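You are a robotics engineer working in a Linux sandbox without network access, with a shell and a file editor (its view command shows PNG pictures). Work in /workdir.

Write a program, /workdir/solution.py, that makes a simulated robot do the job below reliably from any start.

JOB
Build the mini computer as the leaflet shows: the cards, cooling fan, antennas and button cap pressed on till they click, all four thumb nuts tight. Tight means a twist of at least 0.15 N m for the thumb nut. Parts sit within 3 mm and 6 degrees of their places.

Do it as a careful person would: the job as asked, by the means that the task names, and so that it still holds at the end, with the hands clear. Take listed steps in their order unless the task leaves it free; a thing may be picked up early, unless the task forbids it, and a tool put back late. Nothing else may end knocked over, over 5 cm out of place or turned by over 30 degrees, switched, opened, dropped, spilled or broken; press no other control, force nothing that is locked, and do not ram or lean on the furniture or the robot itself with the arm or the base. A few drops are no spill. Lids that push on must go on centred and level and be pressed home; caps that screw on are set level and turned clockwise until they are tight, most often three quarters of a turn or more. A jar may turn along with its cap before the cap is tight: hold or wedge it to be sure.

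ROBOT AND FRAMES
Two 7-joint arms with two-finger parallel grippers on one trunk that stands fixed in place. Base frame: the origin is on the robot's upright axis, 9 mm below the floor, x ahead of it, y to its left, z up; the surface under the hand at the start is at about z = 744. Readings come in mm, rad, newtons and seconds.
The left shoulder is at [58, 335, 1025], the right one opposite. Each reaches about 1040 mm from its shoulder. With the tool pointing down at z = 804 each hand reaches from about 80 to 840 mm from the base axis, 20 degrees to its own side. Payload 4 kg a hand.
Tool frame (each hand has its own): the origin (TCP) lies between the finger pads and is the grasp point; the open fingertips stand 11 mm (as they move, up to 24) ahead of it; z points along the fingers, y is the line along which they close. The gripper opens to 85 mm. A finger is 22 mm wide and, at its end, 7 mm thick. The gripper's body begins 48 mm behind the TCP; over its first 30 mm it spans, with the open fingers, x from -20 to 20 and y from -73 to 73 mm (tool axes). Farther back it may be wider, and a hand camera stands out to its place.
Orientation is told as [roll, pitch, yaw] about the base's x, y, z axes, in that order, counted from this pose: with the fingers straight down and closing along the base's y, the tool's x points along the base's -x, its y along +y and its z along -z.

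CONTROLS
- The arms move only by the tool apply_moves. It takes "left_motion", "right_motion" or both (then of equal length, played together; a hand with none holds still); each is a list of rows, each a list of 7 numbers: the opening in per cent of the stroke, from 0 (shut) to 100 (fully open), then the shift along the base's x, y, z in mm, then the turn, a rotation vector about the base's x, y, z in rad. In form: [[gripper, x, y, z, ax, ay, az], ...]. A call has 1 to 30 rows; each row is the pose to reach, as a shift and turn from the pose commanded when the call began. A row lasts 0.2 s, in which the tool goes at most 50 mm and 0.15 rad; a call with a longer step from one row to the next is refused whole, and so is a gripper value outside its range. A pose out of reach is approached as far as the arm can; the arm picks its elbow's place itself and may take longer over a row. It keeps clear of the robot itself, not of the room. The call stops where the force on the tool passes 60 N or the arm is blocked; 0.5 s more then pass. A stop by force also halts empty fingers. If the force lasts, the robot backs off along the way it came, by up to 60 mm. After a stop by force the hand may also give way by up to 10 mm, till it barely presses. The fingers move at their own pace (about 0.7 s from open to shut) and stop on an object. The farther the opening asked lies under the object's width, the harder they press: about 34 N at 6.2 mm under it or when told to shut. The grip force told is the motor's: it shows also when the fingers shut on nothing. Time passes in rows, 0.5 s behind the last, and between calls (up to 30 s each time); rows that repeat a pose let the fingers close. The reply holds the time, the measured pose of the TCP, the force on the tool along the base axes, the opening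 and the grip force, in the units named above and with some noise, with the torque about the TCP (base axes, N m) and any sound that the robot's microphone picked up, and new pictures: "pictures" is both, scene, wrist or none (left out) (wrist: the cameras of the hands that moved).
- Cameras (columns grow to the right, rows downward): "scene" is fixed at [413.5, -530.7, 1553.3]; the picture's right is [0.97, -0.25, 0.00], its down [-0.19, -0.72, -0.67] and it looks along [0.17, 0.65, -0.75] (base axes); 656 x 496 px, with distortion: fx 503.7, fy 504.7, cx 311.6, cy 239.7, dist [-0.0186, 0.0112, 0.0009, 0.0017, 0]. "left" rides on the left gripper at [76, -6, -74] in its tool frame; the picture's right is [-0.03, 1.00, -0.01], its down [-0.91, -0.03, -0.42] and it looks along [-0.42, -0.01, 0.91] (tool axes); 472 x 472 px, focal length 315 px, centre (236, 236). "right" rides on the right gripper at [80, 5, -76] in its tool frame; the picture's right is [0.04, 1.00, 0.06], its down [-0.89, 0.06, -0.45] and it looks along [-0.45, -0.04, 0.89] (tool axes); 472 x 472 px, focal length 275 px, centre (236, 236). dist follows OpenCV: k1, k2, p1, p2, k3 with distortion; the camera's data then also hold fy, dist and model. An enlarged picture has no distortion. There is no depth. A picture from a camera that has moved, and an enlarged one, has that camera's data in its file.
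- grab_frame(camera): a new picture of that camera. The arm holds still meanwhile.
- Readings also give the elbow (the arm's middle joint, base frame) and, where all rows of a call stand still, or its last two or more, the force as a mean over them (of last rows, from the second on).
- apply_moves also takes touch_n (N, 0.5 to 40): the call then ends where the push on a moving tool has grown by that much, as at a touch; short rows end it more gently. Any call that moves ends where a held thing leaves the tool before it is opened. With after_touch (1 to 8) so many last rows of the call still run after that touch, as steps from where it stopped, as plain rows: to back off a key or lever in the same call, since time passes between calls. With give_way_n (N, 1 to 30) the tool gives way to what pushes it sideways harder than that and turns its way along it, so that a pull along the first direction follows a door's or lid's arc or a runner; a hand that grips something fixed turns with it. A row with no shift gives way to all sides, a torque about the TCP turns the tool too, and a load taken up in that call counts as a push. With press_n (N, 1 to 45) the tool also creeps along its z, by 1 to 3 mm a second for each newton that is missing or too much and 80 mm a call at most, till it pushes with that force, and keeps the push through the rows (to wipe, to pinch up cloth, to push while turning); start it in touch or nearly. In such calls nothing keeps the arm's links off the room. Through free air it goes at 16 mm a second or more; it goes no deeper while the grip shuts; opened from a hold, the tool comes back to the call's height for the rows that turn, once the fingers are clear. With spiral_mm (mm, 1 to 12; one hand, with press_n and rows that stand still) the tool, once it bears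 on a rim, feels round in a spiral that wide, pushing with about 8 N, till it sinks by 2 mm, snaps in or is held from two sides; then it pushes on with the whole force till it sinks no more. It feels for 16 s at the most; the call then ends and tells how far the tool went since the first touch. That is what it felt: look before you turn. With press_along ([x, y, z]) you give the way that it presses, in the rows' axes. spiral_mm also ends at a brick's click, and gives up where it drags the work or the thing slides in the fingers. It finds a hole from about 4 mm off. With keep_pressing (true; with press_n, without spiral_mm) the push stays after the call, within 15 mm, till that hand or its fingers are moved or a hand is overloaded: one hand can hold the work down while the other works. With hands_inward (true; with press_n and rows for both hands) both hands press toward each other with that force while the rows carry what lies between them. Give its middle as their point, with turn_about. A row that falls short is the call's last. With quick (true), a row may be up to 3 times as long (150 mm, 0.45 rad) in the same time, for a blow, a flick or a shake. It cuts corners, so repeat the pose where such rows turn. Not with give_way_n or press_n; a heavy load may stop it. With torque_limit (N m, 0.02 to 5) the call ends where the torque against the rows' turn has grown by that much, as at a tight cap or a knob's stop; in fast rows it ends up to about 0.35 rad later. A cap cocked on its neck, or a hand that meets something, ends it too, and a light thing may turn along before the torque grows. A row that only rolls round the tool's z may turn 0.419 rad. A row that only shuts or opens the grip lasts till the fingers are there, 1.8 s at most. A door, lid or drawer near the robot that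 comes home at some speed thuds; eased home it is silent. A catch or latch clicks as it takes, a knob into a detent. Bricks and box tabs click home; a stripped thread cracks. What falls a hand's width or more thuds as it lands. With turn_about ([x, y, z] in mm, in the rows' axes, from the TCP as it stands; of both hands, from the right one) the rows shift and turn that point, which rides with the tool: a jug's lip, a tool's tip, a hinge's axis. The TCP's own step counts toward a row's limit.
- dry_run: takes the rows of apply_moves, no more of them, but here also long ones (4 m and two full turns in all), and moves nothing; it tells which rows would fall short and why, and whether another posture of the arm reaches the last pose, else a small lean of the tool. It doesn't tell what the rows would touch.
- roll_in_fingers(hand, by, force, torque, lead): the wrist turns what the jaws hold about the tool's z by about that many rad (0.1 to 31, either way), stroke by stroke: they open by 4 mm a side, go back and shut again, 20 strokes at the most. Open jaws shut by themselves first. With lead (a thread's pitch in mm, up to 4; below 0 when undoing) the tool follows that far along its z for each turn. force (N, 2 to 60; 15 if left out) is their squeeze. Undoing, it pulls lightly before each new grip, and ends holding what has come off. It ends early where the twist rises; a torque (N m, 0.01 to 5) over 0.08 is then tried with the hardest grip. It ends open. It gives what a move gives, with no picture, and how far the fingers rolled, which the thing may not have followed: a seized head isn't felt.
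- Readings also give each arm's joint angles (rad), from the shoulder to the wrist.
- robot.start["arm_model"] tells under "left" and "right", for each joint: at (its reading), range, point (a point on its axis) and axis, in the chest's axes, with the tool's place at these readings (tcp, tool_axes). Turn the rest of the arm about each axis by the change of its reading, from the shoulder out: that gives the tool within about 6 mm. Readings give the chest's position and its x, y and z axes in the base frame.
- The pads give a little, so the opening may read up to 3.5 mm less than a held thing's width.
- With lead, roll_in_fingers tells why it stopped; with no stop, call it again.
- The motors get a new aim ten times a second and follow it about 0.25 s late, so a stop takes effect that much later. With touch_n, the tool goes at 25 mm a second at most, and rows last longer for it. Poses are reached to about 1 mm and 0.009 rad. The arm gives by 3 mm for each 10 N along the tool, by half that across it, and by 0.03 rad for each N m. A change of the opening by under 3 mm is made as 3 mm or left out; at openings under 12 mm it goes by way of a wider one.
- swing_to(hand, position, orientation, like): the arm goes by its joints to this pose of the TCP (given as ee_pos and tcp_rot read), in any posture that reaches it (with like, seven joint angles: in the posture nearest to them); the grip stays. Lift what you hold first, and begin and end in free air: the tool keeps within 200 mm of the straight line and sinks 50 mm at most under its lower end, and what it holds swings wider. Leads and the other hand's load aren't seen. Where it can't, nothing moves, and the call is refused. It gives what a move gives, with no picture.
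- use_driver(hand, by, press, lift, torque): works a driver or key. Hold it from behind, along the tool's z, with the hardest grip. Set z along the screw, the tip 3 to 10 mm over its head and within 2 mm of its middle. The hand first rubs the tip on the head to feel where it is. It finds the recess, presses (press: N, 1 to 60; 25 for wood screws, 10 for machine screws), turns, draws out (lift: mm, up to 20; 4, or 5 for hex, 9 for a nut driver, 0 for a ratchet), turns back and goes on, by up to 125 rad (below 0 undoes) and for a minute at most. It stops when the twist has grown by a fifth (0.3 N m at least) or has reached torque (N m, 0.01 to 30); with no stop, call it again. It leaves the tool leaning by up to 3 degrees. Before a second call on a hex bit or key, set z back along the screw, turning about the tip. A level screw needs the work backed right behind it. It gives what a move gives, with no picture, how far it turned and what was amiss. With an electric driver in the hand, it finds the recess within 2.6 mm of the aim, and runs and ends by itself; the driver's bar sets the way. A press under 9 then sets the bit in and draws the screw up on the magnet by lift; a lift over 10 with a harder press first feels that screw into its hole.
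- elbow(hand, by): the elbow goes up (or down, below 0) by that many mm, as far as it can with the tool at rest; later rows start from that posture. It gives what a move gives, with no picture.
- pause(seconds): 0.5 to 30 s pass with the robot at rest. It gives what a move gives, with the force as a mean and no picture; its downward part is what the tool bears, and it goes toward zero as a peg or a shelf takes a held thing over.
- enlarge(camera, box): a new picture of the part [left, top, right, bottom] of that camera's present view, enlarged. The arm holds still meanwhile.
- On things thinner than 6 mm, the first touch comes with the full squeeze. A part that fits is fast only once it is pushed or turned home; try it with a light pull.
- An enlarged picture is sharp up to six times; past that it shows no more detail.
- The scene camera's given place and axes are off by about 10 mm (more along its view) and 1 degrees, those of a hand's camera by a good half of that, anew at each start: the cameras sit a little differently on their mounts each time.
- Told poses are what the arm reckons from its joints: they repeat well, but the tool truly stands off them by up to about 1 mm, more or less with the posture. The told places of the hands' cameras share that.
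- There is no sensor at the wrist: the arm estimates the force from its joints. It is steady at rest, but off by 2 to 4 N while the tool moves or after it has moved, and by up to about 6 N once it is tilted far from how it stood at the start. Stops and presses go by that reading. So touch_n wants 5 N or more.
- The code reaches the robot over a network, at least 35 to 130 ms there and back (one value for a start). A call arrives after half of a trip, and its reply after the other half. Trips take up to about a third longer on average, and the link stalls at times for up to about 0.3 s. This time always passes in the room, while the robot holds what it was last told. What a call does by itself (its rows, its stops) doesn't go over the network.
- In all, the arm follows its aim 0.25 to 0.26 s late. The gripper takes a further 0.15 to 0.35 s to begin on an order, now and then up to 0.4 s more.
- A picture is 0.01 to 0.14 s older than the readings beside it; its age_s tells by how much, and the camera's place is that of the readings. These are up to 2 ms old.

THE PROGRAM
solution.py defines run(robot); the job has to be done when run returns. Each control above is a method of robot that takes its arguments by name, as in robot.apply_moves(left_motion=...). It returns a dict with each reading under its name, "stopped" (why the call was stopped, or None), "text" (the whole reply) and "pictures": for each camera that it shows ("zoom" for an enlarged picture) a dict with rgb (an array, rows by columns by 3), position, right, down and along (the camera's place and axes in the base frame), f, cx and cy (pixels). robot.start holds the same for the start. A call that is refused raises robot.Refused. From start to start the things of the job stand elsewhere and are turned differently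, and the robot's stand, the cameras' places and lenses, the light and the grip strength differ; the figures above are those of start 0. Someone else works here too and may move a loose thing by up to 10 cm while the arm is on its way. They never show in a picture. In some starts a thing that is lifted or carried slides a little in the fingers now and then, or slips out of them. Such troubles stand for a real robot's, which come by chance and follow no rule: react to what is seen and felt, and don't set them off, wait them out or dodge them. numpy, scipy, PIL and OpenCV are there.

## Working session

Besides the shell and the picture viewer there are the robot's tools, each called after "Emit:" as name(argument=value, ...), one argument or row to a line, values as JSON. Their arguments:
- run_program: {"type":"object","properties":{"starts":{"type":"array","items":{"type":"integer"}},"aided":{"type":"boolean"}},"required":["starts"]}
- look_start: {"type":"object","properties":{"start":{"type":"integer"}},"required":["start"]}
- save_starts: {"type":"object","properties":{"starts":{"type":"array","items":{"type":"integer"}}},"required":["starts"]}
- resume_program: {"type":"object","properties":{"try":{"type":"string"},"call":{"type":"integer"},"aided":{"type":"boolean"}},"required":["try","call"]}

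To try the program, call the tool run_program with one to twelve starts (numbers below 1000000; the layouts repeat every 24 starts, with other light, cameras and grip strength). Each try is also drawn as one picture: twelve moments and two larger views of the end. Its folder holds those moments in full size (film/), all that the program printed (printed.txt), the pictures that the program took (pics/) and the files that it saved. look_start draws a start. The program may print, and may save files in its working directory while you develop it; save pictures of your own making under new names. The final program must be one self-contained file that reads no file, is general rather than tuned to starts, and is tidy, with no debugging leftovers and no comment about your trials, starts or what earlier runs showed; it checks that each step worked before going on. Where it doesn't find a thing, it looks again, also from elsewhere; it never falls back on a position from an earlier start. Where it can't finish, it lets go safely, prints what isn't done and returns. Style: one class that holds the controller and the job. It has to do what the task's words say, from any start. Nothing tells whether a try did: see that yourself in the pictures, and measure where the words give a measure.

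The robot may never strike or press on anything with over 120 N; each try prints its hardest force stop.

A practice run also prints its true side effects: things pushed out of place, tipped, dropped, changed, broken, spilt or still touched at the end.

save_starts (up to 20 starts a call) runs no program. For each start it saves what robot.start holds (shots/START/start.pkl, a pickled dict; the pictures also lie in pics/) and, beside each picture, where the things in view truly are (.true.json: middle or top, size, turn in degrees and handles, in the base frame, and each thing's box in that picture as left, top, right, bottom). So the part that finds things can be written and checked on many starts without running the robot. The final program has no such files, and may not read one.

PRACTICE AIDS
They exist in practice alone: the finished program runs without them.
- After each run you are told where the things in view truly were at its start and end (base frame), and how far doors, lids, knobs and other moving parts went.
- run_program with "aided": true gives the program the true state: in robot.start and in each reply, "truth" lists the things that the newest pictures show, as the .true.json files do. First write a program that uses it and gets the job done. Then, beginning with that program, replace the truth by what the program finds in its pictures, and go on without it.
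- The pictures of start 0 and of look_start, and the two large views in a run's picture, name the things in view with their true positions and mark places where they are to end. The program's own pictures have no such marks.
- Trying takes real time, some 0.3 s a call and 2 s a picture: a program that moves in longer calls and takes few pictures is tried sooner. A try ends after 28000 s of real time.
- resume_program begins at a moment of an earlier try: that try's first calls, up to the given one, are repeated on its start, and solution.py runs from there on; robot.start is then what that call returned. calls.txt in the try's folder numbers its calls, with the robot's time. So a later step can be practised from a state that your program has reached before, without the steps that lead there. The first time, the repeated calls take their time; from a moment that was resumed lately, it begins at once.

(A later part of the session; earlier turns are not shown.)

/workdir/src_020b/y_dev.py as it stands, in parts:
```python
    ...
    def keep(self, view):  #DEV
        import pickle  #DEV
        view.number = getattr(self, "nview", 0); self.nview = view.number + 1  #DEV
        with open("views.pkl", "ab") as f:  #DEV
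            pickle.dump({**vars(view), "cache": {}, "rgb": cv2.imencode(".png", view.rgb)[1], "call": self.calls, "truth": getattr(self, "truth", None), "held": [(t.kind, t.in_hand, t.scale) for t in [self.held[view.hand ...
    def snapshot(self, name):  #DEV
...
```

```bash
cd /workdir && cat src/h_job.py | cut -c1-220
```

```text
    # ------------------------------------------------------------ the steps of the leaflet

    def built(self, *kinds):
        """The part of the computer so far that is of the first of these kinds."""
        return next(part for kind in kinds for part in self.all(kind) if part.seat)

    def seats(self, step, on=None):
        on = on or self.built(step.on)
        poses = likenesses(on.kind, on.pose) if step is LEAFLET[0] else [on.pose]
        return [seat for pose in poses
                for seat in likenesses(step.kind, pose @ frame(step.place * self.scale, turn(step.yaw * Z)))]

    def suits(self, grasp, step):
        return grasp.tries > 0 and any(self.effort_at(seat, grasp, step.entry) < np.inf for seat in self.seats(step))

    def best_seat(self, hand, step):
        grasp, seats, now = self.held[hand], self.seats(step), self.carried(hand, self.tool(hand)).pose
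        costs = [self.effort_at(seat, grasp, step.entry - 8) + 0.05 * norm(turn_of(seat @ inv(now))) for seat in seats]
        if min(costs) == np.inf:
            raise RuntimeError(f"the {step.kind} lies badly in the fingers")
        return seats[np.argmin(costs)]

    def topmost_plate(self):
        return self.built(*reversed(PLATES))

    def lookout(self, hand, seat, mark):
        """A pose near the seat from which the camera sees the mark and the topmost plate, past what the hand holds."""
        grasp, balls, plate = self.held[hand], self.balls(hand), self.topmost_plate()
        over = moved(seat @ inv(grasp.in_hand), (self.table_z + 100 - seat[2, 3]) * Z)
        points, best = corners(posed(grasp.part, seat)), (np.inf, pulled_in(self.shoulder[hand], moved(over, 80 * Z)))
        ring = [turn(angle * Z) @ X * (20 + radius(grasp.part)) * far for angle in turns(8) for far in (1, 1.5)]
        for up, aside in product((0, 70), [0 * X, *ring]):
            tool = pulled_in(self.shoulder[hand], moved(over, up * Z + aside))
            if self.reaches(hand, tool):
                view, things = self.imagined(hand, tool), [*self.things, self.carried(hand, tool)]
                cost = sum(weight * doubt(view, seen, [other for other in things if other.pose is not seen.pose], points)
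                           for weight, seen in ((1, mark), (0.3, plate))) * (1 + norm(up * Z + aside) / 300)
                if cost < best[0] and self.room(hand, tool, balls) > 10:
                    best = (cost, tool)
        self.log("lookout", best[0], (best[1] - over)[:3, 3])  #DEV
        return best[1]

    def locate_work(self, views, reach):
        """Measures where the computer stands, by its topmost plate; tells whether it is within that reach of its place."""
        plate = self.topmost_plate()
        for far, step, swing in ((0, 1.5, 0), (12, 3, 0.1), (130, 8, 0.7)):
            if far <= reach:
                found = search(views, plate, far, step, swing, self.beside(plate))
                others = [posed(o, found.pose @ inv(plate.pose) @ o.pose) if o.seat else o for o in self.beside(plate)]
                seen = fit(views, found, (3, 3, 0, 0, 0, .03), 2.5, others)
                self.log("work", plate.kind, (seen.pose - plate.pose)[:2, 3], turn_of(seen.pose @ inv(plate.pose))[2] * 57.3, seen.score, seen.quality, len(seen.edge.found))  #DEV
                if seen.quality > 0.65:
                    change = seen.pose @ inv(plate.pose)
                    for part in self.things:
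                        part.pose = change @ part.pose if part.seat else part.pose
                    return True
        return False

    def check_work(self, hand):
        """Makes sure where the computer stands, if enough of it is in the hand's view."""
        view, plate = self.picture(hand), self.topmost_plate()
        self.log("doubt", doubt(view, plate, self.beside(plate), corners(plate)))  #DEV
        if doubt(view, plate, self.beside(plate), corners(plate)) < 0.8 and not self.locate_work([view], 12):
            if self.helping or not self.locate_work(self.look_round(middle(plate)), 130):
                raise RuntimeError("the computer can't be made out")
            raise RuntimeError("the computer isn't where it was")

    def sight_seat(self, hand, step):
        """Measures the seat, and the hold, from close by."""
        on = self.built(step.on)
        kind = "posts" if step.on == "base plate" and step is not LEAFLET[0] else on.kind
        seat = self.best_seat(hand, step)
        self.travel(hand, self.lookout(hand, seat, thing(kind, on.pose, on.scale)))
        self.check_hold(hand)
        self.check_work(hand)
        if kind in ("posts", "heat sink"):
            view = self.picture(hand, seat[:3, 3] + step.entry * Z, radius(self.held[hand].part) + 15)
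            others = [*self.beside(on), self.carried(hand, view.tool)]
            seen = fit([view], thing(kind, on.pose, on.scale), (1, 1, 0, 0, 0, 0.01 * (step.kind in FOLDS)), 1.8, others)
            self.log("mark", kind, (seen.pose - on.pose)[:2, 3], turn_of(seen.pose @ inv(on.pose))[2] * 57.3, seen.quality, len(seen.edge.found))  #DEV
            if seen.quality > 0.5:
                on.pose = seen.pose
        return self.best_seat(hand, step)

    def press(self, hand, force, **options):
        self.follow(hand, [self.tool(hand)] * 6, press_n=force, press_along=[0, 0, -1], **options)

    def press_till_click(self, hand, clicks):
        for force in (22, 35, 45, 45):
            if self.clicks == clicks:
                self.press(hand, force, give_way_n=2)
                self.log("press", force, self.tool(hand)[:3, 3], self.reading[hand + "_force"])  #DEV
        return self.clicks > clicks

    def insert(self, hand, step):
        """Lowers the part in the hand onto its seat and lets go of it there."""
        grasp, seat, clicks = self.held[hand], self.sight_seat(hand, step), self.clicks
        part, tool, entry = grasp.part, seat @ inv(grasp.in_hand), step.entry * self.scale
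        self.travel(hand, moved(tool, (entry + 12) * Z))
        grasp.tries -= 1
        if not self.feel(hand, moved(tool, (entry + 4) * Z), 3):
            self.feel(hand, moved(tool, -3 * Z), 2 + entry / 50)
        self.log("touch", (self.tool(hand) - tool)[:3, 3], self.reading[hand + "_force"])  #DEV
        if (self.tool(hand) - tool)[2, 3] > np.clip(entry - 3, 2, 3) and self.clicks == clicks:
            self.press(hand, 10, spiral_mm=2.5 if grasp.tries else 4.5)
            self.log("spiral", (self.tool(hand) - tool)[:3, 3], self.reading[hand + "_force"])  #DEV
            if (self.tool(hand) - tool)[2, 3] > max(entry - 10, np.clip(entry - 3, 2, 3.5)) and self.clicks == clicks:
                raise RuntimeError(f"the {part.kind} doesn't go into its seat")
        if step.fixing == "click":
            part.fixed = self.press_till_click(hand, clicks)
            self.log("pressed", part.fixed, (self.tool(hand) - tool)[:3, 3], self.reading[hand + "_force"])  #DEV
        if step is LEAFLET[0]:  # the board settles which end of the base plate is which
            self.built(step.on).pose = seat @ frame(-step.place * self.scale)
        part.seat, part.grasp = step, grasp
        self.let_go(hand, moved(seat, -step.short * self.scale * (step.fixing != "thread") * Z))

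    def fingertips_on(self, hand, point, axes):
        """Sets the shut fingers on a point from above."""
        self.grip(hand, 0)
        tool = touching(point, axes)
        self.travel(hand, moved(tool, 14 * Z))
        if not self.feel(hand, moved(tool, -14 * Z)):
            raise RuntimeError("the fingertips found nothing to press on")
        self.log("fingertips", (self.tool(hand) - tool)[:3, 3], self.reading[hand + "_force"])  #DEV

    def look_at_seat(self, part):
        """How a part that has been put on its seat really lies.  If it isn't there at all, it counts as lost."""
        hand = part.grasp.hand
        views = self.close_ups(hand, part, part.pose @ inv(part.grasp.in_hand))
        if part.kind not in PLATES:
            self.check_work(hand)
        seen = measure(views, part, self.beside(part))
        seen.proud = (middle(seen) - middle(part))[2]
        self.log("seated", part.kind, middle(seen) - middle(part), slant(seen) * 57.3, seen.score, seen.quality, *measure.info)  #DEV
        if merit(seen) < 0.12 or norm((middle(seen) - middle(part))[:2]) > 6:
            self.lose(part)
            raise RuntimeError(f"the {part.kind} isn't on its seat")
        return seen

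    def nudge(self, part, reach):
        """With the fingertips, presses a part till it clicks, or rubs it about lightly so that it sinks off a rim."""
        hand, clicks = part.grasp.hand, self.clicks
        self.fingertips_on(hand, spot(part, crown(part.shape) * Z), (part.pose @ inv(part.grasp.in_hand))[:3, :3])
        if part.seat.fixing == "click":
            part.fixed = self.press_till_click(hand, clicks)
        else:
            here = moved(self.tool(hand), -1.2 * Z)
            self.follow(hand, [here, *(moved(here, turn(k * PI / 4 * Z) @ X * reach) for k in range(10)), here, here])
            self.log("rubbed", (self.tool(hand) - here)[:3, 3], self.reading[hand + "_force"])  #DEV
        self.rise(hand, 70, 20)

    def secure(self, part):
        """Makes sure that a part is down on its seat.  One that stays well above it is to be taken off again."""
        seen, clicking = self.look_at_seat(part), part.seat.fixing == "click"
        for reach in (1.8, 3.0) if part.seat.fixing else ():
            if seen.proud < 7 and not part.fixed and (clicking or seen.proud > 0.9):
                self.nudge(part, reach)
                seen = self.look_at_seat(part)
        if seen.proud > 3 and not part.fixed:
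            part.seat, part.pose = None, seen.pose
        if seen.proud > (0.8 if clicking else 3) and not part.fixed:
            raise RuntimeError(f"the {part.kind} doesn't go home")

    def bracings(self, nut):
        """Ways for one hand to turn a nut while the other holds the top plate down, each with the gap between them."""
        plate, shut = self.built("top plate"), hand_balls(0)
        sweep = np.array([(0, 0, -z, r) for z, r in ((0, 35), (50, 75), (95, 108), (150, 98), (210, 50), (260, 50))])
        grasps = {grasp.hand: grasp for grasp in reversed(self.grasps(nut, holds(nut, (0,))))}
        for grasp, point, tilt, side, yaw in product(grasps.values(), spot(plate, BRACING_POINTS), (0.45, 0.8),
                                                     (0, 0.7, 1.4), (-1.5, 0, 1.5)):
            hand = OTHER[grasp.hand]
            away = heading(self.shoulder[hand] - point) - HANDS[hand] * side
            tool = touching(point, tool_pose(point, away + yaw, turn(away * Z) @ Y * tilt)[:3, :3])
            if self.reaches(hand, moved(tool, 20 * Z), 1.3) and self.room(hand, moved(tool, 10 * Z), shut) > 8:
                turning = self.arm_balls(grasp.hand, nut.pose @ inv(grasp.in_hand), sweep)
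                yield Record(grasp=grasp, point=point, axes=tool[:3, :3],
                             gap=min(gap_between(self.arm_balls(hand, tool, shut), turning), 70) - 10 * tilt - 4 * side)

    def tighten(self, nut):
        """Turns a nut down its post until it is tight, while the other hand keeps the computer from turning along."""
        bracing = max(self.bracings(nut), key=lambda bracing: bracing.gap, default=None)
        if not bracing or bracing.gap < 0:
            raise RuntimeError("there is no room for both hands at the thumb nut")
        grasp, hand = bracing.grasp, bracing.grasp.hand
        self.log("brace", hand, bracing.gap, bracing.point, yaw_and_lean(frame(axes=bracing.axes)))  #DEV
        self.fingertips_on(OTHER[hand], bracing.point, bracing.axes)
        self.press(OTHER[hand], 14, keep_pressing=True)
        self.helping = OTHER[hand]
        self.reach_round(grasp)
        for _ in range(7):
            reply = self.call("roll_in_fingers", hand=hand, by=20.0, lead=1.0, torque=TIGHT)
            self.log("rolled", (self.tool(hand) @ grasp.in_hand - nut.pose)[:3, 3], self.reading[OTHER[hand] + "_force"])  #DEV
            if reply["stopped"]:
                break
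        self.opening[hand] = self.width(hand)
        self.rise(hand, 60)
        self.dismiss_helper()
        nut.grasp, nut.pose[2, 3] = grasp, self.seats(nut.seat)[0][2, 3] - nut.seat.short * self.scale
        seen = self.look_at_seat(nut)
        if seen.proud > 3:
            nut.pose = seen.pose
        if seen.proud > 3 or not any(word in (reply["stopped"] or "") for word in ("torque asked", "too hard")):
            raise RuntimeError("the thumb nut doesn't get tight")

    def dismiss_helper(self):
        """Takes the helping hand away from the work."""
        hand = self.helping
        self.helping = OTHER[hand]
        self.move(hand, self.tool(hand) @ frame(-40 * Z), pace=12)
        self.park(hand)
        self.helping = None

    def is_workable(self, base):
        """Whether a hand can stand upright over each post of the base plate, with room to turn there."""
        points = spot(base, [(*post, 160) for post in POSTS])
        sweep = np.array([(*point + up * Z, 112) for point in points for up in (20, 90)])
        return clearance(sweep, self.all("leaflet") + self.all("walls")) > 0 and all(
            any(self.reaches(hand, tool_pose(point, PI)) for hand in HANDS) for point in points)

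    def place_base(self):
        """The leaflet's first step: the base plate, drawn nearer if its posts are out of reach."""
        if any(p.seat for p in self.things): return  #DEV
        if self.holder():
            self.put_aside(self.holder())
        base = self.loose("base plate")[0]
        if not self.is_workable(base):
            goals = (pose for poses in self.free_spots(base, base.pose[:3, :3], base.pose[:3, 3], 12) for pose in poses
                     if self.is_workable(posed(base, moved(pose, 5 * X))))
            plan = next(filter(None, (self.plan(base, [goal]) for goal in goals)), None)
            if not plan:
                raise RuntimeError("there is no room for the base plate within reach")
            self.log("base move", (plan.goal - base.pose)[:3, 3], turn_of(plan.goal @ inv(base.pose)), plan.hand, plan.cost)  #DEV
            self.take(plan)
            self.set_down(plan.hand, plan.goal)
        base.seat = True
        if not self.locate_work(self.look_round(middle(base), count=2), 130):
            base.seat = None
            self.lose(base)
            raise RuntimeError("the base plate isn't where it was")

    def holder(self):
        return next((hand for hand in HANDS if self.held[hand]), None)

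    def choose(self, step):
        """The grasp that gets a part for the step to its seat, or else into the other hand, or else to lie better."""
        parts = self.loose(step.kind)
        plans = [plan for plan in (self.plan(part, self.seats(step), step.entry) for part in parts) if plan]
        if plans:
            return min(plans, key=cost_of)
        for part in sorted(parts, key=lambda part: len(part.balked)):
            grasps, near = self.grasps(part, [*holds(part, steps(1.2, 0.15)), *pinches(part)]), self.clearing(part)
            self.log("grasps", len(grasps))  #DEV
            for grasp in grasps:
                if self.meeting(grasp, step, near):
                    return grasp
            if place := self.resting_place(grasps, near):
                return place.grasp
        self.lose(parts[0])
        raise RuntimeError(f"neither hand can take the {step.kind}")

    def fetch(self, step):
        """Gets a part for the step into a hand, in a hold that suits its seat.  Returns that hand."""
        for _ in range(10):
            hand = self.holder()
            if not hand:
                grasp = self.choose(step)
                self.log("plan", grasp.hand, grasp.tries, grasp.cost, grasp.part.pose[:3, 3], *yaw_and_lean(grasp.part.pose @ inv(grasp.in_hand)), grasp.width)  #DEV
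                self.take(grasp)
            elif self.suits(self.held[hand], step):
                return hand
            elif taking := self.meeting(self.held[hand], step, self.clearing(None)):
                self.hand_over(taking)
            else:
                self.put_aside(hand)
        raise RuntimeError(f"no hand gets the {step.kind} to its seat")

    def carry_out(self, step):
        if not any(part.seat is step for part in self.things):
            self.insert(self.fetch(step), step)
        part = next(part for part in self.things if part.seat is step)
        if step.fixing == "thread":
            self.snapshot("tighten")  #DEV
            self.tighten(part)
        elif not part.fixed:
            self.secure(part)

    def recover(self):
        """Notes what has slipped out of the hands and brings them into free air."""
        for hand, grasp in self.held.items():
            if grasp and not is_width(self.width(hand), grasp.width):
                self.lose(self.carried(hand, self.tool(hand)))
                self.held[hand] = None
        for hand in HANDS:
            by = max(self.table_z + 170 - self.tool(hand)[2, 3], 45 * bool(self.helping))
            if hand != self.helping and by > 10:
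                self.rise(hand, by)
        if self.helping:
            self.dismiss_helper()

    def insist(self, action, *arguments):
        """Does something, and again after tidying up if it goes wrong."""
        for attempt in range(ATTEMPTS):
            try:
                if attempt:
                    self.recover()
                    self.snapshot("again")  #DEV
                return action(*arguments)
            except RuntimeError as trouble:
                self.log("TROUBLE", trouble)  #DEV
                print(f"Setback: {trouble}.")
        raise RuntimeError(f"{ATTEMPTS} attempts have failed")

    def build(self):
        to_do = list(LEAFLET)
        to_do = to_do[getattr(self, "done", 0):getattr(self, "last", 99)]  #DEV
        try:
            self.insist(self.survey)
            self.snapshot("base")  #DEV
            self.insist(self.place_base)
            while to_do:
                self.done = [s is to_do[0] for s in LEAFLET].index(True); self.snapshot(to_do[0].kind)  #DEV
                self.insist(self.carry_out, to_do[0])
                to_do.pop(0)
            print("The computer is built.")
        except RuntimeError as trouble:
            print(f"Stopped: {trouble}.  Not done: {', '.join(step.kind for step in to_do)}.")
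        try:
            self.insist(self.withdraw)
        except RuntimeError:
            print("The hands stay where they are.")

    def withdraw(self):
        """Sets down what the hands still hold and takes them clear of the work."""
        self.recover()
        if self.holder():
            self.put_aside(self.holder())
        for hand in HANDS:
            self.park(hand)
```

```bash
cd /workdir && sed -i 's/"held": \[(t.kind, t.in_hand, t.scale) for t in/"held": [(t.part.kind, t.in_hand, t.part.scale) for t in/' src/y_dev.py && for s in 4 10; do echo "== $s"; cut -c1-220 runs/022_start$s/log.txt | head -70; done
```

```text
== 4
[19 v7] stock top  0.78 base 0.76 main 0.67 base 0.15 top  0.15 base 0.12
[52 v22] calibration 0.96 (22, (0.21944098557326594)) 23 [(([ 0.38,  3.25, -8.56]), ([11.54,  3.37, -8.42])), (([-6.69, -4.15,  6.88]), ([-10.26,   0.34,   0.12]))] 728.82 100.67
[52 v22] stock top  0.61 base 0.55 main 0.54 base 0.08 base 0.06 top  0.05
[52 v22] stock tray 0.61 tray 0.61 tray 0.61 tray 0.27
[52 v22] stock heat 0.57 heat 0.12 heat 0.07 heat 0.04
[52 v22] stock cool 0.56 cool 0.06 cool 0.05 cool 0.05
[52 v22] stock memo 0.62 memo 0.61 memo 0.04 memo 0.03 memo 0.01
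[52 v22] stock netw 0.58 netw 0.07 netw 0.07 netw 0.03
[52 v22] stock stor 0.43 stor 0.02 stor 0.00 stor 0.00
[52 v22] stock proc 0.15 proc 0.03 proc 0.03 proc 0.03
[52 v22] stock spac 0.79 spac 0.78 ante 0.73 ante 0.71 spac 0.70 spac 0.68 spac 0.40 spac 0.38 ante 0.31
[52 v22] stock thum 0.70 thum 0.67 thum 0.63 thum 0.62 thum 0.09 thum 0.05
[52 v22] stock butt 0.62 butt 0.02 butt 0.01 butt 0.01
[52 v22] ===== base
[58 v24] work base plate [0.16 0.1 ] 0.05 0.57 0.95 503
[58 v24] ===== main board
[58 v24] plan left 2 0.26 [813.95 323.91 728.82] -1.64 [0. 0. 0.] 21.64
[62 v26] look main board [ 0.19 -0.13  0.31] 0.0 0.61 0.96 0.13 0.96 0.96
[67 v26] gripped 22.5 21.64 68.5 [0.19 0.18 0.69]
== 10
[20 v7] stock base 0.91 top  0.80 main 0.78 base 0.20 top  0.18 base 0.06
[57 v23] calibration 0.97 (24, (0.23580767449061724)) 24 [(([-2.35, -3.28, -6.96]), ([ -3.85,   2.31, -11.85])), (([ 6.31,  1.75, -1.41]), ([14.67, -6.3 ,  0.91]))] 738.39 96.39
[57 v23] stock top  0.53 main 0.46 base 0.09 base 0.07 top  0.04 base 0.04
[57 v23] stock tray 0.56 tray 0.56 tray 0.55 tray 0.20
[57 v23] stock heat 0.51 heat 0.09 heat 0.08 heat 0.05
[57 v23] stock cool 0.53 cool 0.09 cool 0.08 cool 0.07
[57 v23] stock memo 0.48 memo 0.40 memo 0.13 memo 0.03 memo 0.03
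[57 v23] stock netw 0.60 netw 0.06 netw 0.04 netw 0.04
[57 v23] stock stor 0.40 stor 0.03 stor 0.01
[57 v23] stock proc 0.13 proc 0.05 proc 0.05 proc 0.03
[57 v23] stock spac 0.78 spac 0.73 ante 0.73 spac 0.64 ante 0.62 spac 0.51 ante 0.48 ante 0.48 ante 0.37
[57 v23] stock thum 0.71 thum 0.68 thum 0.66 thum 0.64 thum 0.09 thum 0.07 thum 0.05
[57 v23] stock butt 0.50 butt 0.03 butt 0.00
[57 v23] ===== base
[61 v25] work base plate [-0.6  -0.31] 0.07 0.24 0.37 509
[61 v25] work base plate [-0.56 -0.34] 0.02 0.21 0.37 509
[61 v25] work base plate [ 13.24 -19.46] 6.29 0.16 0.28 505
[61 v25] TROUBLE the base plate isn't where it was
[61 v25] ===== again
[67 v28] base plate [([613.0, -72.0, 777.0], 0, (0.57), (0.94)), ([628.0, -115.0, 777.0], 1, (0.14), (0.19))]
[74 v31] base plate [([613.0, -72.0, 777.0], 0, (0.55), (0.97)), ([613.0, -72.0, 777.0], 0, (0.55), (0.97))]
[78 v33] work base plate [0.01 0.04] 0.0 0.59 0.95 551
[78 v33] ===== main board
[78 v33] plan left 2 0.08 [401.27  46.33 738.39] 2.41 [0. 0. 0.] 20.72
[83 v35] look main board [ 0.18  0.13 -0.14] 0.0 0.59 0.92 0.24 0.92 0.92
[88 v35] gripped 21.2 20.72 87.2 [ 0.79 -0.26  0.54]
```

```bash
cd /workdir && cat src/f_survey.py | cut -c1-220
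```

```text
    # ------------------------------------------------------------ finding the things

    def picture_from(self, hand, eye, point, height=430):
        self.travel(hand, self.aimed(hand, np.r_[point[:2], self.table_z], np.r_[eye[:2], self.table_z + height], 0))
        return self.picture(hand)

    def overview(self):
        """Pictures of the whole table from high up.  The wall's side comes last, once the wall has been found."""
        views = [self.picture_from("right", eye, point) for eye, point in (
            ((490, -130), (470, -90)), ((690, -110), (790, -80)), ((690, -380), (770, -430)), ((500, -420), (480, -470)))]
        views += [self.picture_from("left", eye, point) for eye, point in (
            ((490, 130), (470, 110)), ((690, 120), (790, 110)))]
        if not self.table:
            self.find_room(views)
        for x, ahead in ((690, 90), (500, -20)):
            y = min(spot(self.table, (0, 600, 0))[1] - 210, 500)
            views.append(self.picture_from("left", (x, y), (x + ahead, y + 40)))
        y = np.clip(spot(self.table, (-300, 600, 0))[1] - 170, 330, 560)
        self.rest["left"] = tool_pose((470 - 0.21 * y, y, 1040), PI + (y - 330) / 460)
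        for view in views:
            view.blockers, view.cache = view.blockers + self.all("leaflet"), {}
        return views

    def find_room(self, views):
        """The table, the walls at its back and left, and the leaflet's stand."""
        table = thing("table", frame((640, 0, self.table_z)), 1.0)
        self.table = search(views, table, 440, 20, 0.6, axes=np.diag([0.35, 1, 1]))
        leaflet = thing("leaflet", self.table.pose @ frame((200, 0, 0), turn(-PI / 3 * Y)), 1.0)
        self.things += [thing("walls", self.table.pose, 1.0), search(views, leaflet, 400, 16, 0.3)]

    def calibrate(self, views):
        """Finds the three plates and looks at them from all round, to learn the cameras' errors and the table's height."""
        self.take_stock(PLATES, views, lambda part: merit(part) + max(merit(sighting(view, part)) for view in views))
        plates = [part for part in self.things if part.kind in PLATES]
        if len(plates) < 2:
            raise RuntimeError("the plates can't be found")
        for hand, side in HANDS.items():
            point = min((plate.pose[:3, 3] for plate in plates), key=lambda p: norm(p[:2] - (500, 200 * side)))
            for number, yaw in enumerate((-1.9, -1.9, -0.7, -0.7, 0.7, 0.7, 1.9, 1.9)):
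                for angle in PI * number + 0.9 * (number // 2) + np.array([0, 0.7, -0.7, 1.4, -1.4]):
                    eye = point + turn(angle * Z) @ (150, 0, 220 + 90 * (number % 3 == 0))
                    tool = self.aimed(hand, point, eye, yaw)
                    if tool[2, 3] > self.table_z + 125 and self.is_lookout(hand, tool):
                        self.travel(hand, tool)
                        views.append(self.picture(hand, point, 110))
                        break
        share = adjust(views, plates, self.correction)
        self.table_z, self.scale = plates[0].pose[2, 3], plates[0].scale
        self.things = [other for other in self.things if other.kind not in PLATES]
        self.log("calibration", share, adjust.info, len(views), [(c[:3, 3], 1000 * turn_of(c)) for c in self.correction.values()], self.table_z, self.scale * 100)  #DEV
        if share < 0.6:
            raise RuntimeError("the pictures of the plates don't agree")

    def take_stock(self, kinds, views, rating=merit):
        """Notes the standing things of some kinds.  Where they look alike, the best match gets the place."""
        found = [part for kind in kinds for part in self.find(kind, views)]
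        self.log("stock", *[f"{p.kind[:4]} {rating(p):.2f}" for p in sorted(found, key=rating, reverse=True)[:sum(STOCK[k] for k in kinds) + 3]])  #DEV
        for part in sorted(found, key=rating, reverse=True):
            if self.missing(part.kind) and self.is_free(part, []) and rating(part) > 0.05:
                self.things.append(part)

    def missing(self, kind):
        return STOCK[kind] - len(self.all(kind))

    def is_lookout(self, hand, tool):
        return self.reaches(hand, tool) and self.room(hand, tool, self.balls(hand)) > 30 and self.route(hand, tool)

    def ground(self, point):
        """The height of what a thing at that point would stand on: the tray, or else the table."""
        trays = [tray for tray in self.all("tray") if distances(tray, [(*point[:2], self.table_z + 4)]) < 0]
        return self.table_z + TRAY_HEIGHT * self.scale * bool(trays)

    def all(self, kind):
        return [other for other in self.things if other.kind == kind]

    def standing(self, kind, point, yaw=0.0):
        z = self.ground(point) if kind != "tray" else self.table_z
        z += (z - self.table_z) * (kind == "processor")  # on the tray it has a stand as high as the tray is thick
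        return thing(kind, frame((*point[:2], z), turn(yaw * Z)), self.scale)

    def find(self, kind, views):
        """What may be standing things of a kind: in the tray's holders if it is kept there, else anywhere on the table."""
        step = float(np.clip(norm(SHAPES[kind].high[:2]) / 11, 2.5, 10))
        swing, peaks, found = PI / FOLDS.get(kind, np.inf), [], []
        if kind in ON_TRAY and self.all("tray"):
            reach, places = 3 * step, [at(pose, np.multiply((x, y, 0), self.scale)) for x, y, *_ in TRAY_HOLDERS
                                       for pose in likenesses("tray", self.all("tray")[0].pose)]
        else:
            reach, places = 24 * step, tiles(self.table, 40 * step)
        for place in places:
            peaks += matches(views, self.standing(kind, place), reach, step, swing, count=3)
        for peak in sorted(peaks, key=lambda peak: -peak.score)[:60]:
            if len(found) < 2 * STOCK[kind] + 4 and peak.score > 0.1 and self.is_free(peak, found):
                ways = [self.standing(kind, peak.pose[:3, 3], heading(peak.pose[:3, 0]) + angle)
                        for angle in turns(2 if FOLDS.get(kind) == 1 else 1)]
                ways = [search(views, way, 2.5 * step, step / 2, min(swing, 2 * step / radius(way)), self.things) for way in ways]
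                found.append(max((fit(views, way, (3, 3, 0, 0, 0, 0.05 * (swing > 0)), 3, self.things) for way in ways), key=merit))
        return found

    def find_fallen(self, kind, views, places, reach, tilts):
        """Unknown things of a kind near the places, on whatever face and on whatever they lie, the likeliest first."""
        model = thing(kind, np.eye(4), self.scale)
        step, peaks = float(np.clip(radius(model) / 9, 3, 10)), []
        most = 0.2 if kind in PLATES else PI / 2 if kind in ENDS_ALIKE else PI
        for place, tilt, view in product(places, [tilt for tilt in tilts if tilt <= most], views):
            part = posed(model, frame(axes=turn(tilt * Y)))
            part.pose = moved(part.pose, (*place[:2], self.table_z + 8 + np.ptp(corners(part)[:, 2]) / 2) - middle(part))
            if in_picture(view, project(view, middle(part))[0], -30):
                swing, rest = PI if tilt % PI else PI / FOLDS.get(kind, np.inf), [v for v in views if v is not view]
                peaks += [at_best_depth([view, *rest], peak, np.arange(-12, 85, step))
                          for peak in matches([view], part, reach, step, swing, count=3) if peak.score > 0.15]
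        found = []
        for peak in sorted(peaks, key=lambda peak: -peak.score):
            if len(found) < 10 and self.has_room(peak, 8) and not any(apart(peak, p.peak) < 2 * step for p in found):
                found.append(fit_freely(views, peak, step, 0.5 * (kind not in PLATES)))
                found[-1].peak, found[-1].pose = peak, righted(found[-1])
        found = sorted((part for part in found if self.has_room(part, 3.5)), key=merit, reverse=True)
        self.log(kind, [(middle(p).round().tolist(), round(slant(p) * 57.3), round(p.score, 2), round(p.quality, 2)) for p in found[:4]])  #DEV
        return found

    def has_room(self, part, overlap):
        """Whether a part could lie at its pose: on something, and no deeper in anything than a fit may err."""
        balls = part_balls(part)
        gap = min(clearance(balls, self.things), balls[:, 2].min() - self.table_z)
        return abs(gap) < overlap and clearance(np.array([(*middle(part), 0)]), self.things) > 0

    def on_table(self, points, margin):
        return (abs(at(inv(self.table.pose), points)[..., :2]) < self.table.shape.high[:2] - margin).all()

    def is_free(self, part, more):
        """Whether the part's place is on the table and not taken by something else."""
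        foot = part.pose[:3, 3]
        column = np.array([(*foot[:2], self.table_z + z, 0) for z in (1, 10, 20)])
        others = [other for other in [*self.things, *more] if other.kind != "tray"]
        return self.on_table(foot, 10) and clearance(column, others) > 5

    def beside(self, part):
        return [other for other in self.things if other is not part]

    def lose(self, part):
        self.things = self.beside(part)
        self.lost.append(part)

    def look_round(self, point, half=None, count=3):
        """Pictures from several sides: of the table round a point, or close-ups that show `half` mm round it."""
        hand = min(HANDS, key=lambda hand: norm(point - self.shoulder[hand]) + 200 * bool(self.held[hand]))
        views, heights = [], (point[2] + 200, point[2] + 280) if half else (self.table_z + 340, self.table_z + 420)
        if not self.held[hand]:
            self.grip(hand, WIDE_OPEN)
        for height, angle in product(heights, (0, 1.6, -1.6, 0.8, -0.8)):
            eye = point * (1, 1, 0) + turn((heading(self.shoulder[hand] - point) + angle) * Z) @ (115, 0, height)
            tool = self.aimed(hand, point, eye, 0)
            if len(views) < count and self.is_lookout(hand, tool):
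                self.travel(hand, tool)
                views.append(self.picture(hand, point if half else None, half))
        if not views:
            raise RuntimeError("no camera gets a view of the place")
        return views

    def review(self, views):
        """Notes which of the loose things that the pictures should show well are no longer there."""
        for part in [part for part in self.things if part.kind in HOLDS and not part.seat]:
            others = self.beside(part)
            showing = [view for view in views if in_picture(view, project(view, corners(part))[0], 10).all()
                       and hidden(view, corners(part), [*view.blockers, *others]).mean() < 0.6]
            if len(showing) > 1 and fit(showing, part, (2, 2, 0, 0, 0, .03), 3, others).quality < 0.3:
                self.log("gone", part.kind, middle(part))  #DEV
                self.lose(part)

    def hunt(self, kind, views, area):
        """Looks closely at whatever in an area may be a missing thing of that kind, until one of them is."""
        reach = 16 * np.clip(radius(thing(kind, None, self.scale)) / 9, 3, 10)
        places, tried = tiles(area, 1.9 * reach), []
        for guess in self.find_fallen(kind, views, places, reach, (0, PI) if kind == "processor" else (0, PI / 2)):
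            if len(tried) < 3 and all(norm(middle(guess) - place) > 20 for place in tried):
                tried.append(middle(guess))
                close = self.look_round(middle(guess), radius(guess) + 30)
                found = self.find_fallen(kind, close, tried[-1:], 25, PI * np.arange(9) / 8)
                if found and merit(found[0]) > 0.3:
                    self.things.append(found[0])
                    return

    def loose(self, kind):
        """The parts of a kind that are still to be built in, after a search for what has been moved or has slipped."""
        while self.lost:
            part = self.lost.pop(0)
            if self.missing(part.kind):
                point = np.r_[middle(part)[:2], self.table_z]
                views = self.look_round(point)
                self.review(views)
                self.hunt(part.kind, views, thing("surroundings", frame(point), 1.0))
        if all(part.seat for part in self.all(kind)):
            self.hunt(kind, self.overview(), self.table)
        parts = [part for part in self.all(kind) if not part.seat]
        if not parts:
            raise RuntimeError(f"the {kind} can't be found")
        return parts

    def survey(self):
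        if self.table and self.things[2:] and getattr(self, "resumed", 0): return  #DEV
        self.things, self.table = [], None
        views = self.overview()
        self.calibrate(list(views))
        for kinds in (PLATES, ["tray"], ["heat sink"], ["cooling fan"], ["memory stick"]):
            self.take_stock(kinds, views)
        for tray in self.all("tray"):  # the memory sticks tell its two ends apart
            if sum(at(inv(tray.pose), middle(part))[0] for part in self.all("memory stick")) > 0:
                tray.pose = moved(tray.pose, twist=PI * Z)
        for kinds in (["network card"], ["storage card"], ["processor"], ["spacer", "antenna"], ["thumb nut"], ["button cap"]):
            self.take_stock(kinds, views)
```

```bash
cd /workdir && cat src/c_vision.py | cut -c1-220
```

```text
# ---------------------------------------------------------------- fitting models to pictures

def project(view, points):
    """Array columns and rows of points in a picture, and their depths."""
    local = (points - view.pose[:3, 3]) @ view.pose[:3, :3]
    depth = np.maximum(local[..., 2], 1.0)
    return local[..., :2] * (view.f / depth)[..., None] + view.centre - 0.5, depth


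def in_picture(view, pixels, margin=3):
    return ((pixels > margin) & (pixels < np.array(view.rgb.shape[1::-1]) - 1 - margin)).all(-1)


def crossings(part, points, eye):
    """For each point and each piece of the part: does the piece lie between the point and the eye?"""
    back = inv(part.pose)
    local = at(back, points) / part.scale
    ray = (at(back, eye) / part.scale - local + 1e-9)[:, None]
    start, half = local[:, None] - part.shape.centres, part.shape.halves
    a, b = (-half - start) / ray, (half - start) / ray
    enter, leave = np.maximum(np.minimum(a, b).max(2), 0), np.minimum(np.maximum(a, b).min(2), 1)
    nearest = np.clip(-dot(start[..., :2], ray[..., :2]) / dot(ray[..., :2], ray[..., :2]), enter, leave)
    beside = norm(start[..., :2] + nearest[..., None] * ray[..., :2], axis=2) > half[:, 0]
    return (enter < leave) & ~(beside & part.shape.rounds)


def hidden(view, points, others):
    eye = view.pose[:3, 3]
    covered = np.zeros(len(points), bool)
    rays = unit(points - eye)
    for other in others:
        near = norm(np.cross(rays, middle(other) - eye), axis=1) < radius(other)
        if near.any():
            covered[near] |= crossings(other, points[near], eye).any(1)
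    return covered


def outline(view, part, others=(), margin=3):
    """The part's edges that the picture should show: places, directions, outward normals, paints."""
    edges, axes, eye = part.shape.edges, part.pose[:3, :3].T, view.pose[:3, 3]
    points = spot(part, edges[:, :3])
    along, a, b, sort = edges[:, 3:6] @ axes, edges[:, 6:9] @ axes, edges[:, 9:12] @ axes, edges[:, 12]
    sight = unit(eye - points)
    out = unit(np.cross(along, sight))
    out[dot(out, np.where(sort[:, None] == 1, b, a + b)) < 0] *= -1
    points = points + out * edges[:, 13:14] * part.scale
    seen = np.select([sort == 0, sort == 1], [dot(a, sight) * dot(b, sight) < 0, dot(a, sight) > 0.25], True)
    seen &= (abs(dot(along, sight)) < 0.97) & in_picture(view, project(view, points)[0], margin)
    index = np.flatnonzero(seen)
    beside = points[index] + 0.3 * (out[index] + sight[index])
    own = crossings(part, beside, eye) & (np.arange(len(part.shape.centres)) != edges[index, 15:16])
    index = index[~own.any(1) & ~hidden(view, beside + sight[index], others)]
    return Record(points=points[index], along=along[index], out=out[index], paint=edges[index, 14].astype(int),
                  index=index,  #DEV
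                  pixel=project(view, points[index])[1] / view.f)


def blocked(view):
    """A coarse mask of where the fingers, and what they hold, are in the way."""
    if "mask" not in view.cache:
        rows, columns = np.mgrid[2:view.rgb.shape[0]:4, 2:view.rgb.shape[1]:4]
        rays = np.c_[(np.c_[columns.ravel(), rows.ravel()] - view.centre) / view.f, np.ones(rows.size)]
        view.cache["mask"] = hidden(view, at(view.pose, 500 * rays), view.blockers).reshape(rows.shape)
    return view.cache["mask"]


def slopes(view, paint, shrink):
    """Directions in which a paint fades, in the picture shrunk by a factor; weak ones are shorter than 1."""
    if (paint, shrink) not in view.cache:
        rows, columns = (side // shrink for side in view.rgb.shape[:2])
        small, mask = (cv2.resize(image.astype(np.float32), (columns, rows), interpolation=cv2.INTER_AREA)
                       for image in (view.rgb[:rows * shrink, :columns * shrink], blocked(view)))
        level = np.log(cv2.GaussianBlur(small, (0, 0), 0.8) + 10) @ MIXES[paint]
        slope = 1e-6 - np.dstack([cv2.Sobel(level, -1, 1, 0), cv2.Sobel(level, -1, 0, 1)]) / 8
        slope *= (mask < 0.3)[..., None] / (norm(slope, axis=2, keepdims=True) + 0.04)
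        view.cache[paint, shrink] = np.pad(slope, ((1, 1), (1, 1), (0, 0)))
    return view.cache[paint, shrink]


def likeness(views, part, shifts, step, others=()):
    """How well the part's outline matches the pictures at each of the shifts, from 0 to 1."""
    total, count, most = np.zeros(len(shifts)), np.zeros(len(shifts)), 16
    for view in views:
        pixel, depth = project(view, middle(part))
        slack = abs(shifts).max() + radius(part)
        if depth < 40 or not in_picture(view, pixel, -slack * view.f / depth):
            continue
        edge = outline(view, part, others, margin=-np.inf)
        shrink = int(np.clip(round(step * view.f / depth), 1, 24))
        keep = np.arange(0, len(edge.points), 1 + len(edge.points) // 160)
        most = max(most, len(keep))
        for paint in np.unique(edge.paint[keep]):
            some = keep[edge.paint[keep] == paint]
            points, field = edge.points[some], slopes(view, paint, shrink)
            normals = unit((edge.out[some] @ view.pose[:3, :3])[:, :2]).astype(np.float32)
            local = ((points - view.pose[:3, 3]) @ view.pose[:3, :3]).astype(np.float32).T[:, :, None] \
                + (shifts @ view.pose[:3, :3]).astype(np.float32).T[:, None]
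            zoom = float(view.f / shrink) / np.maximum(local[2], 1)
            column, row = (np.clip(local[k] * zoom + float(view.centre[k] / shrink + 1), 0, field.shape[1 - k] - 1)
                           .astype(np.int32) for k in (0, 1))
            slope = field.reshape(-1, 2).take(row * field.shape[1] + column, axis=0)
            match = slope[..., 0] * normals[:, :1] + slope[..., 1] * normals[:, 1:]
            total += (match ** 2 if paint == STEEL else np.maximum(match, 0) ** 2).sum(0)
            count += (match != 0).sum(0)
    return total / np.maximum(count, 0.7 * most)


def matches(views, part, reach, step, swing=0.0, others=(), axes=np.eye(3), count=1):
    """The best separate matches among shifts along the first two axes and turns about the third."""
    shifts = np.array(list(product(steps(reach, step), repeat=2))) @ axes[:2]
    poses = [moved(part.pose, twist=angle * axes[2], about=middle(part))
             for angle in steps(swing, 1.5 * step / radius(part))]
    scores = np.array([likeness(views, posed(part, pose), shifts, step, others) for pose in poses])
    found = []
    for _ in range(count):
        angle, shift = np.unravel_index(scores.argmax(), scores.shape)
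        found.append(posed(part, moved(poses[angle], shifts[shift]), score=scores.max()))
        scores[:, norm(shifts - shifts[shift], axis=1) < 5 * step] = 0
    return found


def search(views, part, reach, step, swing=0.0, others=(), axes=np.eye(3)):
    """The best match near the part's pose, narrowed down to about a millimetre."""
    while True:
        part = matches(views, part, reach, step, swing, others, axes)[0]
        if step < 1.6:
            return part
        reach, step, swing = 1.3 * step, step / 2.5, min(swing, 2 * step / radius(part))


def edge_offsets(view, part, reach, others):
    """Adds to the outline where the picture has edges near it (mm outward) and how much each looks the part."""
    edge = outline(view, part, [*view.blockers, *others], margin=6)
    if not len(edge.points):
        edge.offsets = edge.weights = np.zeros((0, 4))
        return edge
    pitch = np.maximum(0.8 * edge.pixel, reach / 16)[:, None]
    across = (pitch * np.arange(-19, 20))[:, :, None, None] * edge.out[:, None, None]
    along = (pitch * np.arange(-2, 3) * 1.2)[:, None, :, None] * edge.along[:, None, None]
    pixels = project(view, edge.points[:, None, None] + across + along)[0].reshape(len(pitch), -1, 2)
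    colours = cv2.remap(view.rgb, pixels.astype(np.float32), None, cv2.INTER_LINEAR, borderMode=cv2.BORDER_REPLICATE)
    colours = colours.reshape(len(pitch), 39, 5, 3).mean(2)
    slope = norm(colours[:, 2:] - colours[:, :-2], axis=2)
    before, here, after = slope[:, :-2], slope[:, 1:-1], slope[:, 2:]
    logs = np.log(colours + 10)
    fall = logs[:, :-4] - logs[:, 4:]
    contrast = np.where(edge.paint[:, None] == STEEL, abs(fall).mean(2), dot(fall, MIXES[edge.paint][:, None]))
    offsets = pitch * (np.arange(-17, 18) + 0.5 * (after - before) / np.maximum(2 * here - before - after, 1e-6))
    peak = (here >= before) & (here > after) & (here > 3) & (abs(offsets) < np.maximum(reach, 3 * pitch))
    weights = peak * np.clip((contrast - 0.04) / (abs(contrast) + 0.15), 0, 1)
    best = np.argsort(-weights, axis=1)[:, :4]
    edge.weights = np.take_along_axis(weights, best, 1)
    edge.offsets = np.where(edge.weights > 0, np.take_along_axis(offsets, best, 1), 1e3)
    return edge


def joined(edges):
    return Record(**{key: np.concatenate([vars(edge)[key] for edge in edges]) for key in vars(edges[0])})


def solve(edge, jacobian, reach, freedom, so_far):
    """The change of parameters that lays the outline on the picture's edges; freedom is their prior spread."""
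    noise = 0.08 + 0.35 * edge.pixel
    prior = 1 / np.maximum(freedom, 1e-7) ** 2
    change = np.zeros(len(freedom))
    for width in reach * 0.6 * 0.72 ** np.arange(9):
        misses = edge.offsets - (jacobian @ change)[:, None]
        belief = edge.weights * np.exp(-0.5 * (misses / np.maximum(width, 1.5 * noise)[:, None]) ** 2)
        belief /= belief.sum(1, keepdims=True) + 0.1
        trust = 0.15 / noise ** 2
        normal = (jacobian.T * (trust * belief.sum(1))) @ jacobian + np.diag(prior)
        pull = jacobian.T @ (trust * dot(belief, misses)) - prior * (so_far + change)
        change += np.linalg.solve(normal, pull)
    misses = edge.offsets - (jacobian @ change)[:, None]
    edge.found = ((abs(misses) < 0.15 + 2 * noise[:, None]) & (edge.weights > 0.12)).any(1)
    edge.miss = np.take_along_axis(misses, abs(misses).argmin(1)[:, None], 1)[:, 0]  #DEV
    edge.normal = normal  #DEV
    return change


def fit(views, part, freedom, reach=3.0, others=(), axes=np.eye(3)):
    """Refines a part's pose.  freedom: how far it may shift along and turn about the axes.

    The result's quality is the share of its outline that the pictures confirm."""
    freedom, so_far = np.asarray(freedom, float), np.zeros(6)
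    for width in (reach, max(reach / 2.5, 1.0), 0.8):
        edge = joined([edge_offsets(view, part, width, others) for view in views])
        lever = np.cross(edge.points - middle(part), edge.out)
        change = solve(edge, np.c_[edge.out @ axes.T, lever @ axes.T], width, freedom, so_far)
        so_far += change
        part = posed(part, moved(part.pose, change[:3] @ axes, change[3:] @ axes, middle(part)))
    part.quality = edge.found.sum() / max(len(edge.found), 14)
    part.edge = edge  #DEV
    return part


def at_best_depth(views, part, depths, others=()):
    """The part, shifted toward the first picture's camera by the distance at which all pictures agree best."""
    shifts = np.outer(depths, unit(views[0].pose[:3, 3] - middle(part)))
    scores = likeness(views, part, shifts, depths[1] - depths[0], others)
    return posed(part, moved(part.pose, shifts[scores.argmax()]), score=scores.max())


def merit(part):
    return part.score * part.quality


def measure(views, part, others):
    """A part's pose from close pictures taken from two sides.  It is held to stand level unless it plainly doesn't."""
    swing = 0.08 * (part.kind in FOLDS or slant(part) > 0.3)
    starts = [search(views, part, 6, 1.5, swing, others),
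              at_best_depth(views, search(views[:1], part, 9, 1.5, swing, others), steps(12, 1.0), others)]
    free = fit(views, max(starts, key=lambda start: start.score), (3, 3, 3, .06, .06, swing), 2.5, others)
    level = posed(free, moved(free.pose, twist=turn_between(free.pose[:3, 2], Z), about=middle(free)))
    level = fit(views, level, (3, 3, 3, 0, 0, swing), 1.5, others)
    measure.info = (slant(free) * 57.3, free.quality, level.quality)  #DEV
    return level if slant(free) < 0.2 and level.quality > free.quality - 0.08 else free


def sighting(view, part):
    """A plate as one picture shows it, whatever the error of the camera's mount."""
    if not in_picture(view, project(view, middle(part))[0], 20):
        return posed(part, part.pose, score=0.0, quality=0.0)
    return fit([view], search([view], part, 30, 5, 0.1), (8, 8, 30, .02, .02, .05), 7)


def fit_freely(views, part, step, tilt, others=()):
    """Fits a part that may lie at any slant up to tilt, starting from a pose that is right to about a step."""
    slants = [moved(part.pose, twist=(a, b, 0), about=middle(part)) for a, b in product(steps(tilt, 0.25), repeat=2)]
    part = max((matches(views, posed(part, pose), step, step / 2, step / radius(part), others)[0] for pose in slants),
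               key=lambda found: found.score * (1 - 0.1 * norm(turn_of(found.pose @ inv(part.pose)))))
    for reach in (step, step / 2):
        part = fit(views, part, (3, 3, 4, .15, .15, .1), reach, others)
    part.score = likeness(views, part, np.zeros((1, 3)), 1.0, others)[0]
    return part


def doubt(view, part, others, points):
    """How uncertain, in mm, a fit to this picture would leave the level position of points on the part."""
    edge = outline(view, part, [*view.blockers, *others], margin=8)
    rows = np.c_[edge.out[:, :2], np.cross(edge.points - middle(part), edge.out)[:, 2]] / edge.pixel[:, None]
    covariance = inv(rows.T @ rows + np.diag([0.01, 0.01, 100]))
    levers = [np.c_[np.eye(2), np.cross(Z, point - middle(part))[:2]] for point in points]
    return max(np.trace(lever @ covariance @ lever.T) for lever in levers) ** 0.5


def adjust(views, parts, corrections):
    """Finds the errors of the cameras' mounts, the level that the parts lie on, their poses and their common scale."""
    sightings = []
    for view, (number, part) in product(views, enumerate(parts)):
        seen = sighting(view, part)
        if seen.quality > 0.55:
            edge = edge_offsets(view, seen, 0.8, ())
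            edge.offsets += dot(edge.points - view.pose[:3, 3], edge.out)[:, None]
            sightings.append((view, number, edge, at(inv(seen.pose), edge.points) / seen.scale,
                              edge.out @ view.pose[:3, :3]))
    if not sightings:
        return 0.0
    freedom = np.array([6, 6, 8, .012, .012, .012] * 2 + [20, 0.05] + [30, 30, 0.1] * len(parts))
    for reach in (40, 15, 5, 3):
        edges, rows = [], []
        for view, number, edge, model, sides in sightings:
            camera, part = view.told @ corrections[view.hand], parts[number]
            local, out = at(inv(camera), spot(part, model)), sides @ camera[:3, :3].T
            lever = spot(part, model) - part.pose[:3, 3]
            edges.append(Record(offsets=edge.offsets - dot(local, sides)[:, None], weights=edge.weights,
                                pixel=edge.pixel + 0.6))
            rows.append(np.zeros((len(model), len(freedom))))
            first = 6 * list(corrections).index(view.hand)
            rows[-1][:, first:first + 6] = -np.c_[sides, np.cross(local, sides)]
            rows[-1][:, 12:14] = np.c_[out[:, 2], dot(lever, out)]
            rows[-1][:, 14 + 3 * number:17 + 3 * number] = np.c_[out[:, :2], np.cross(lever, out)[:, 2]]
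        so_far = np.zeros(len(freedom))
        so_far[:12] = np.ravel([(c[:3, 3], turn_of(c)) for c in corrections.values()])
        edge = joined(edges)
        change = solve(edge, np.concatenate(rows), reach, freedom, so_far)
        for hand, error in zip(corrections, change[:12].reshape(2, 6)):
            corrections[hand] = corrections[hand] @ frame(error[:3], turn(error[3:]))
        for part, (x, y, yaw) in zip(parts, change[14:].reshape(-1, 3)):
            part.pose, part.scale = moved(part.pose, (x, y, change[12]), yaw * Z), part.scale * (1 + change[13])
    for view in views:
        view.pose = view.told @ corrections[view.hand]
    adjust.info = (len(sightings), np.median(abs(edge.miss)))  #DEV
    return edge.found.mean()
```

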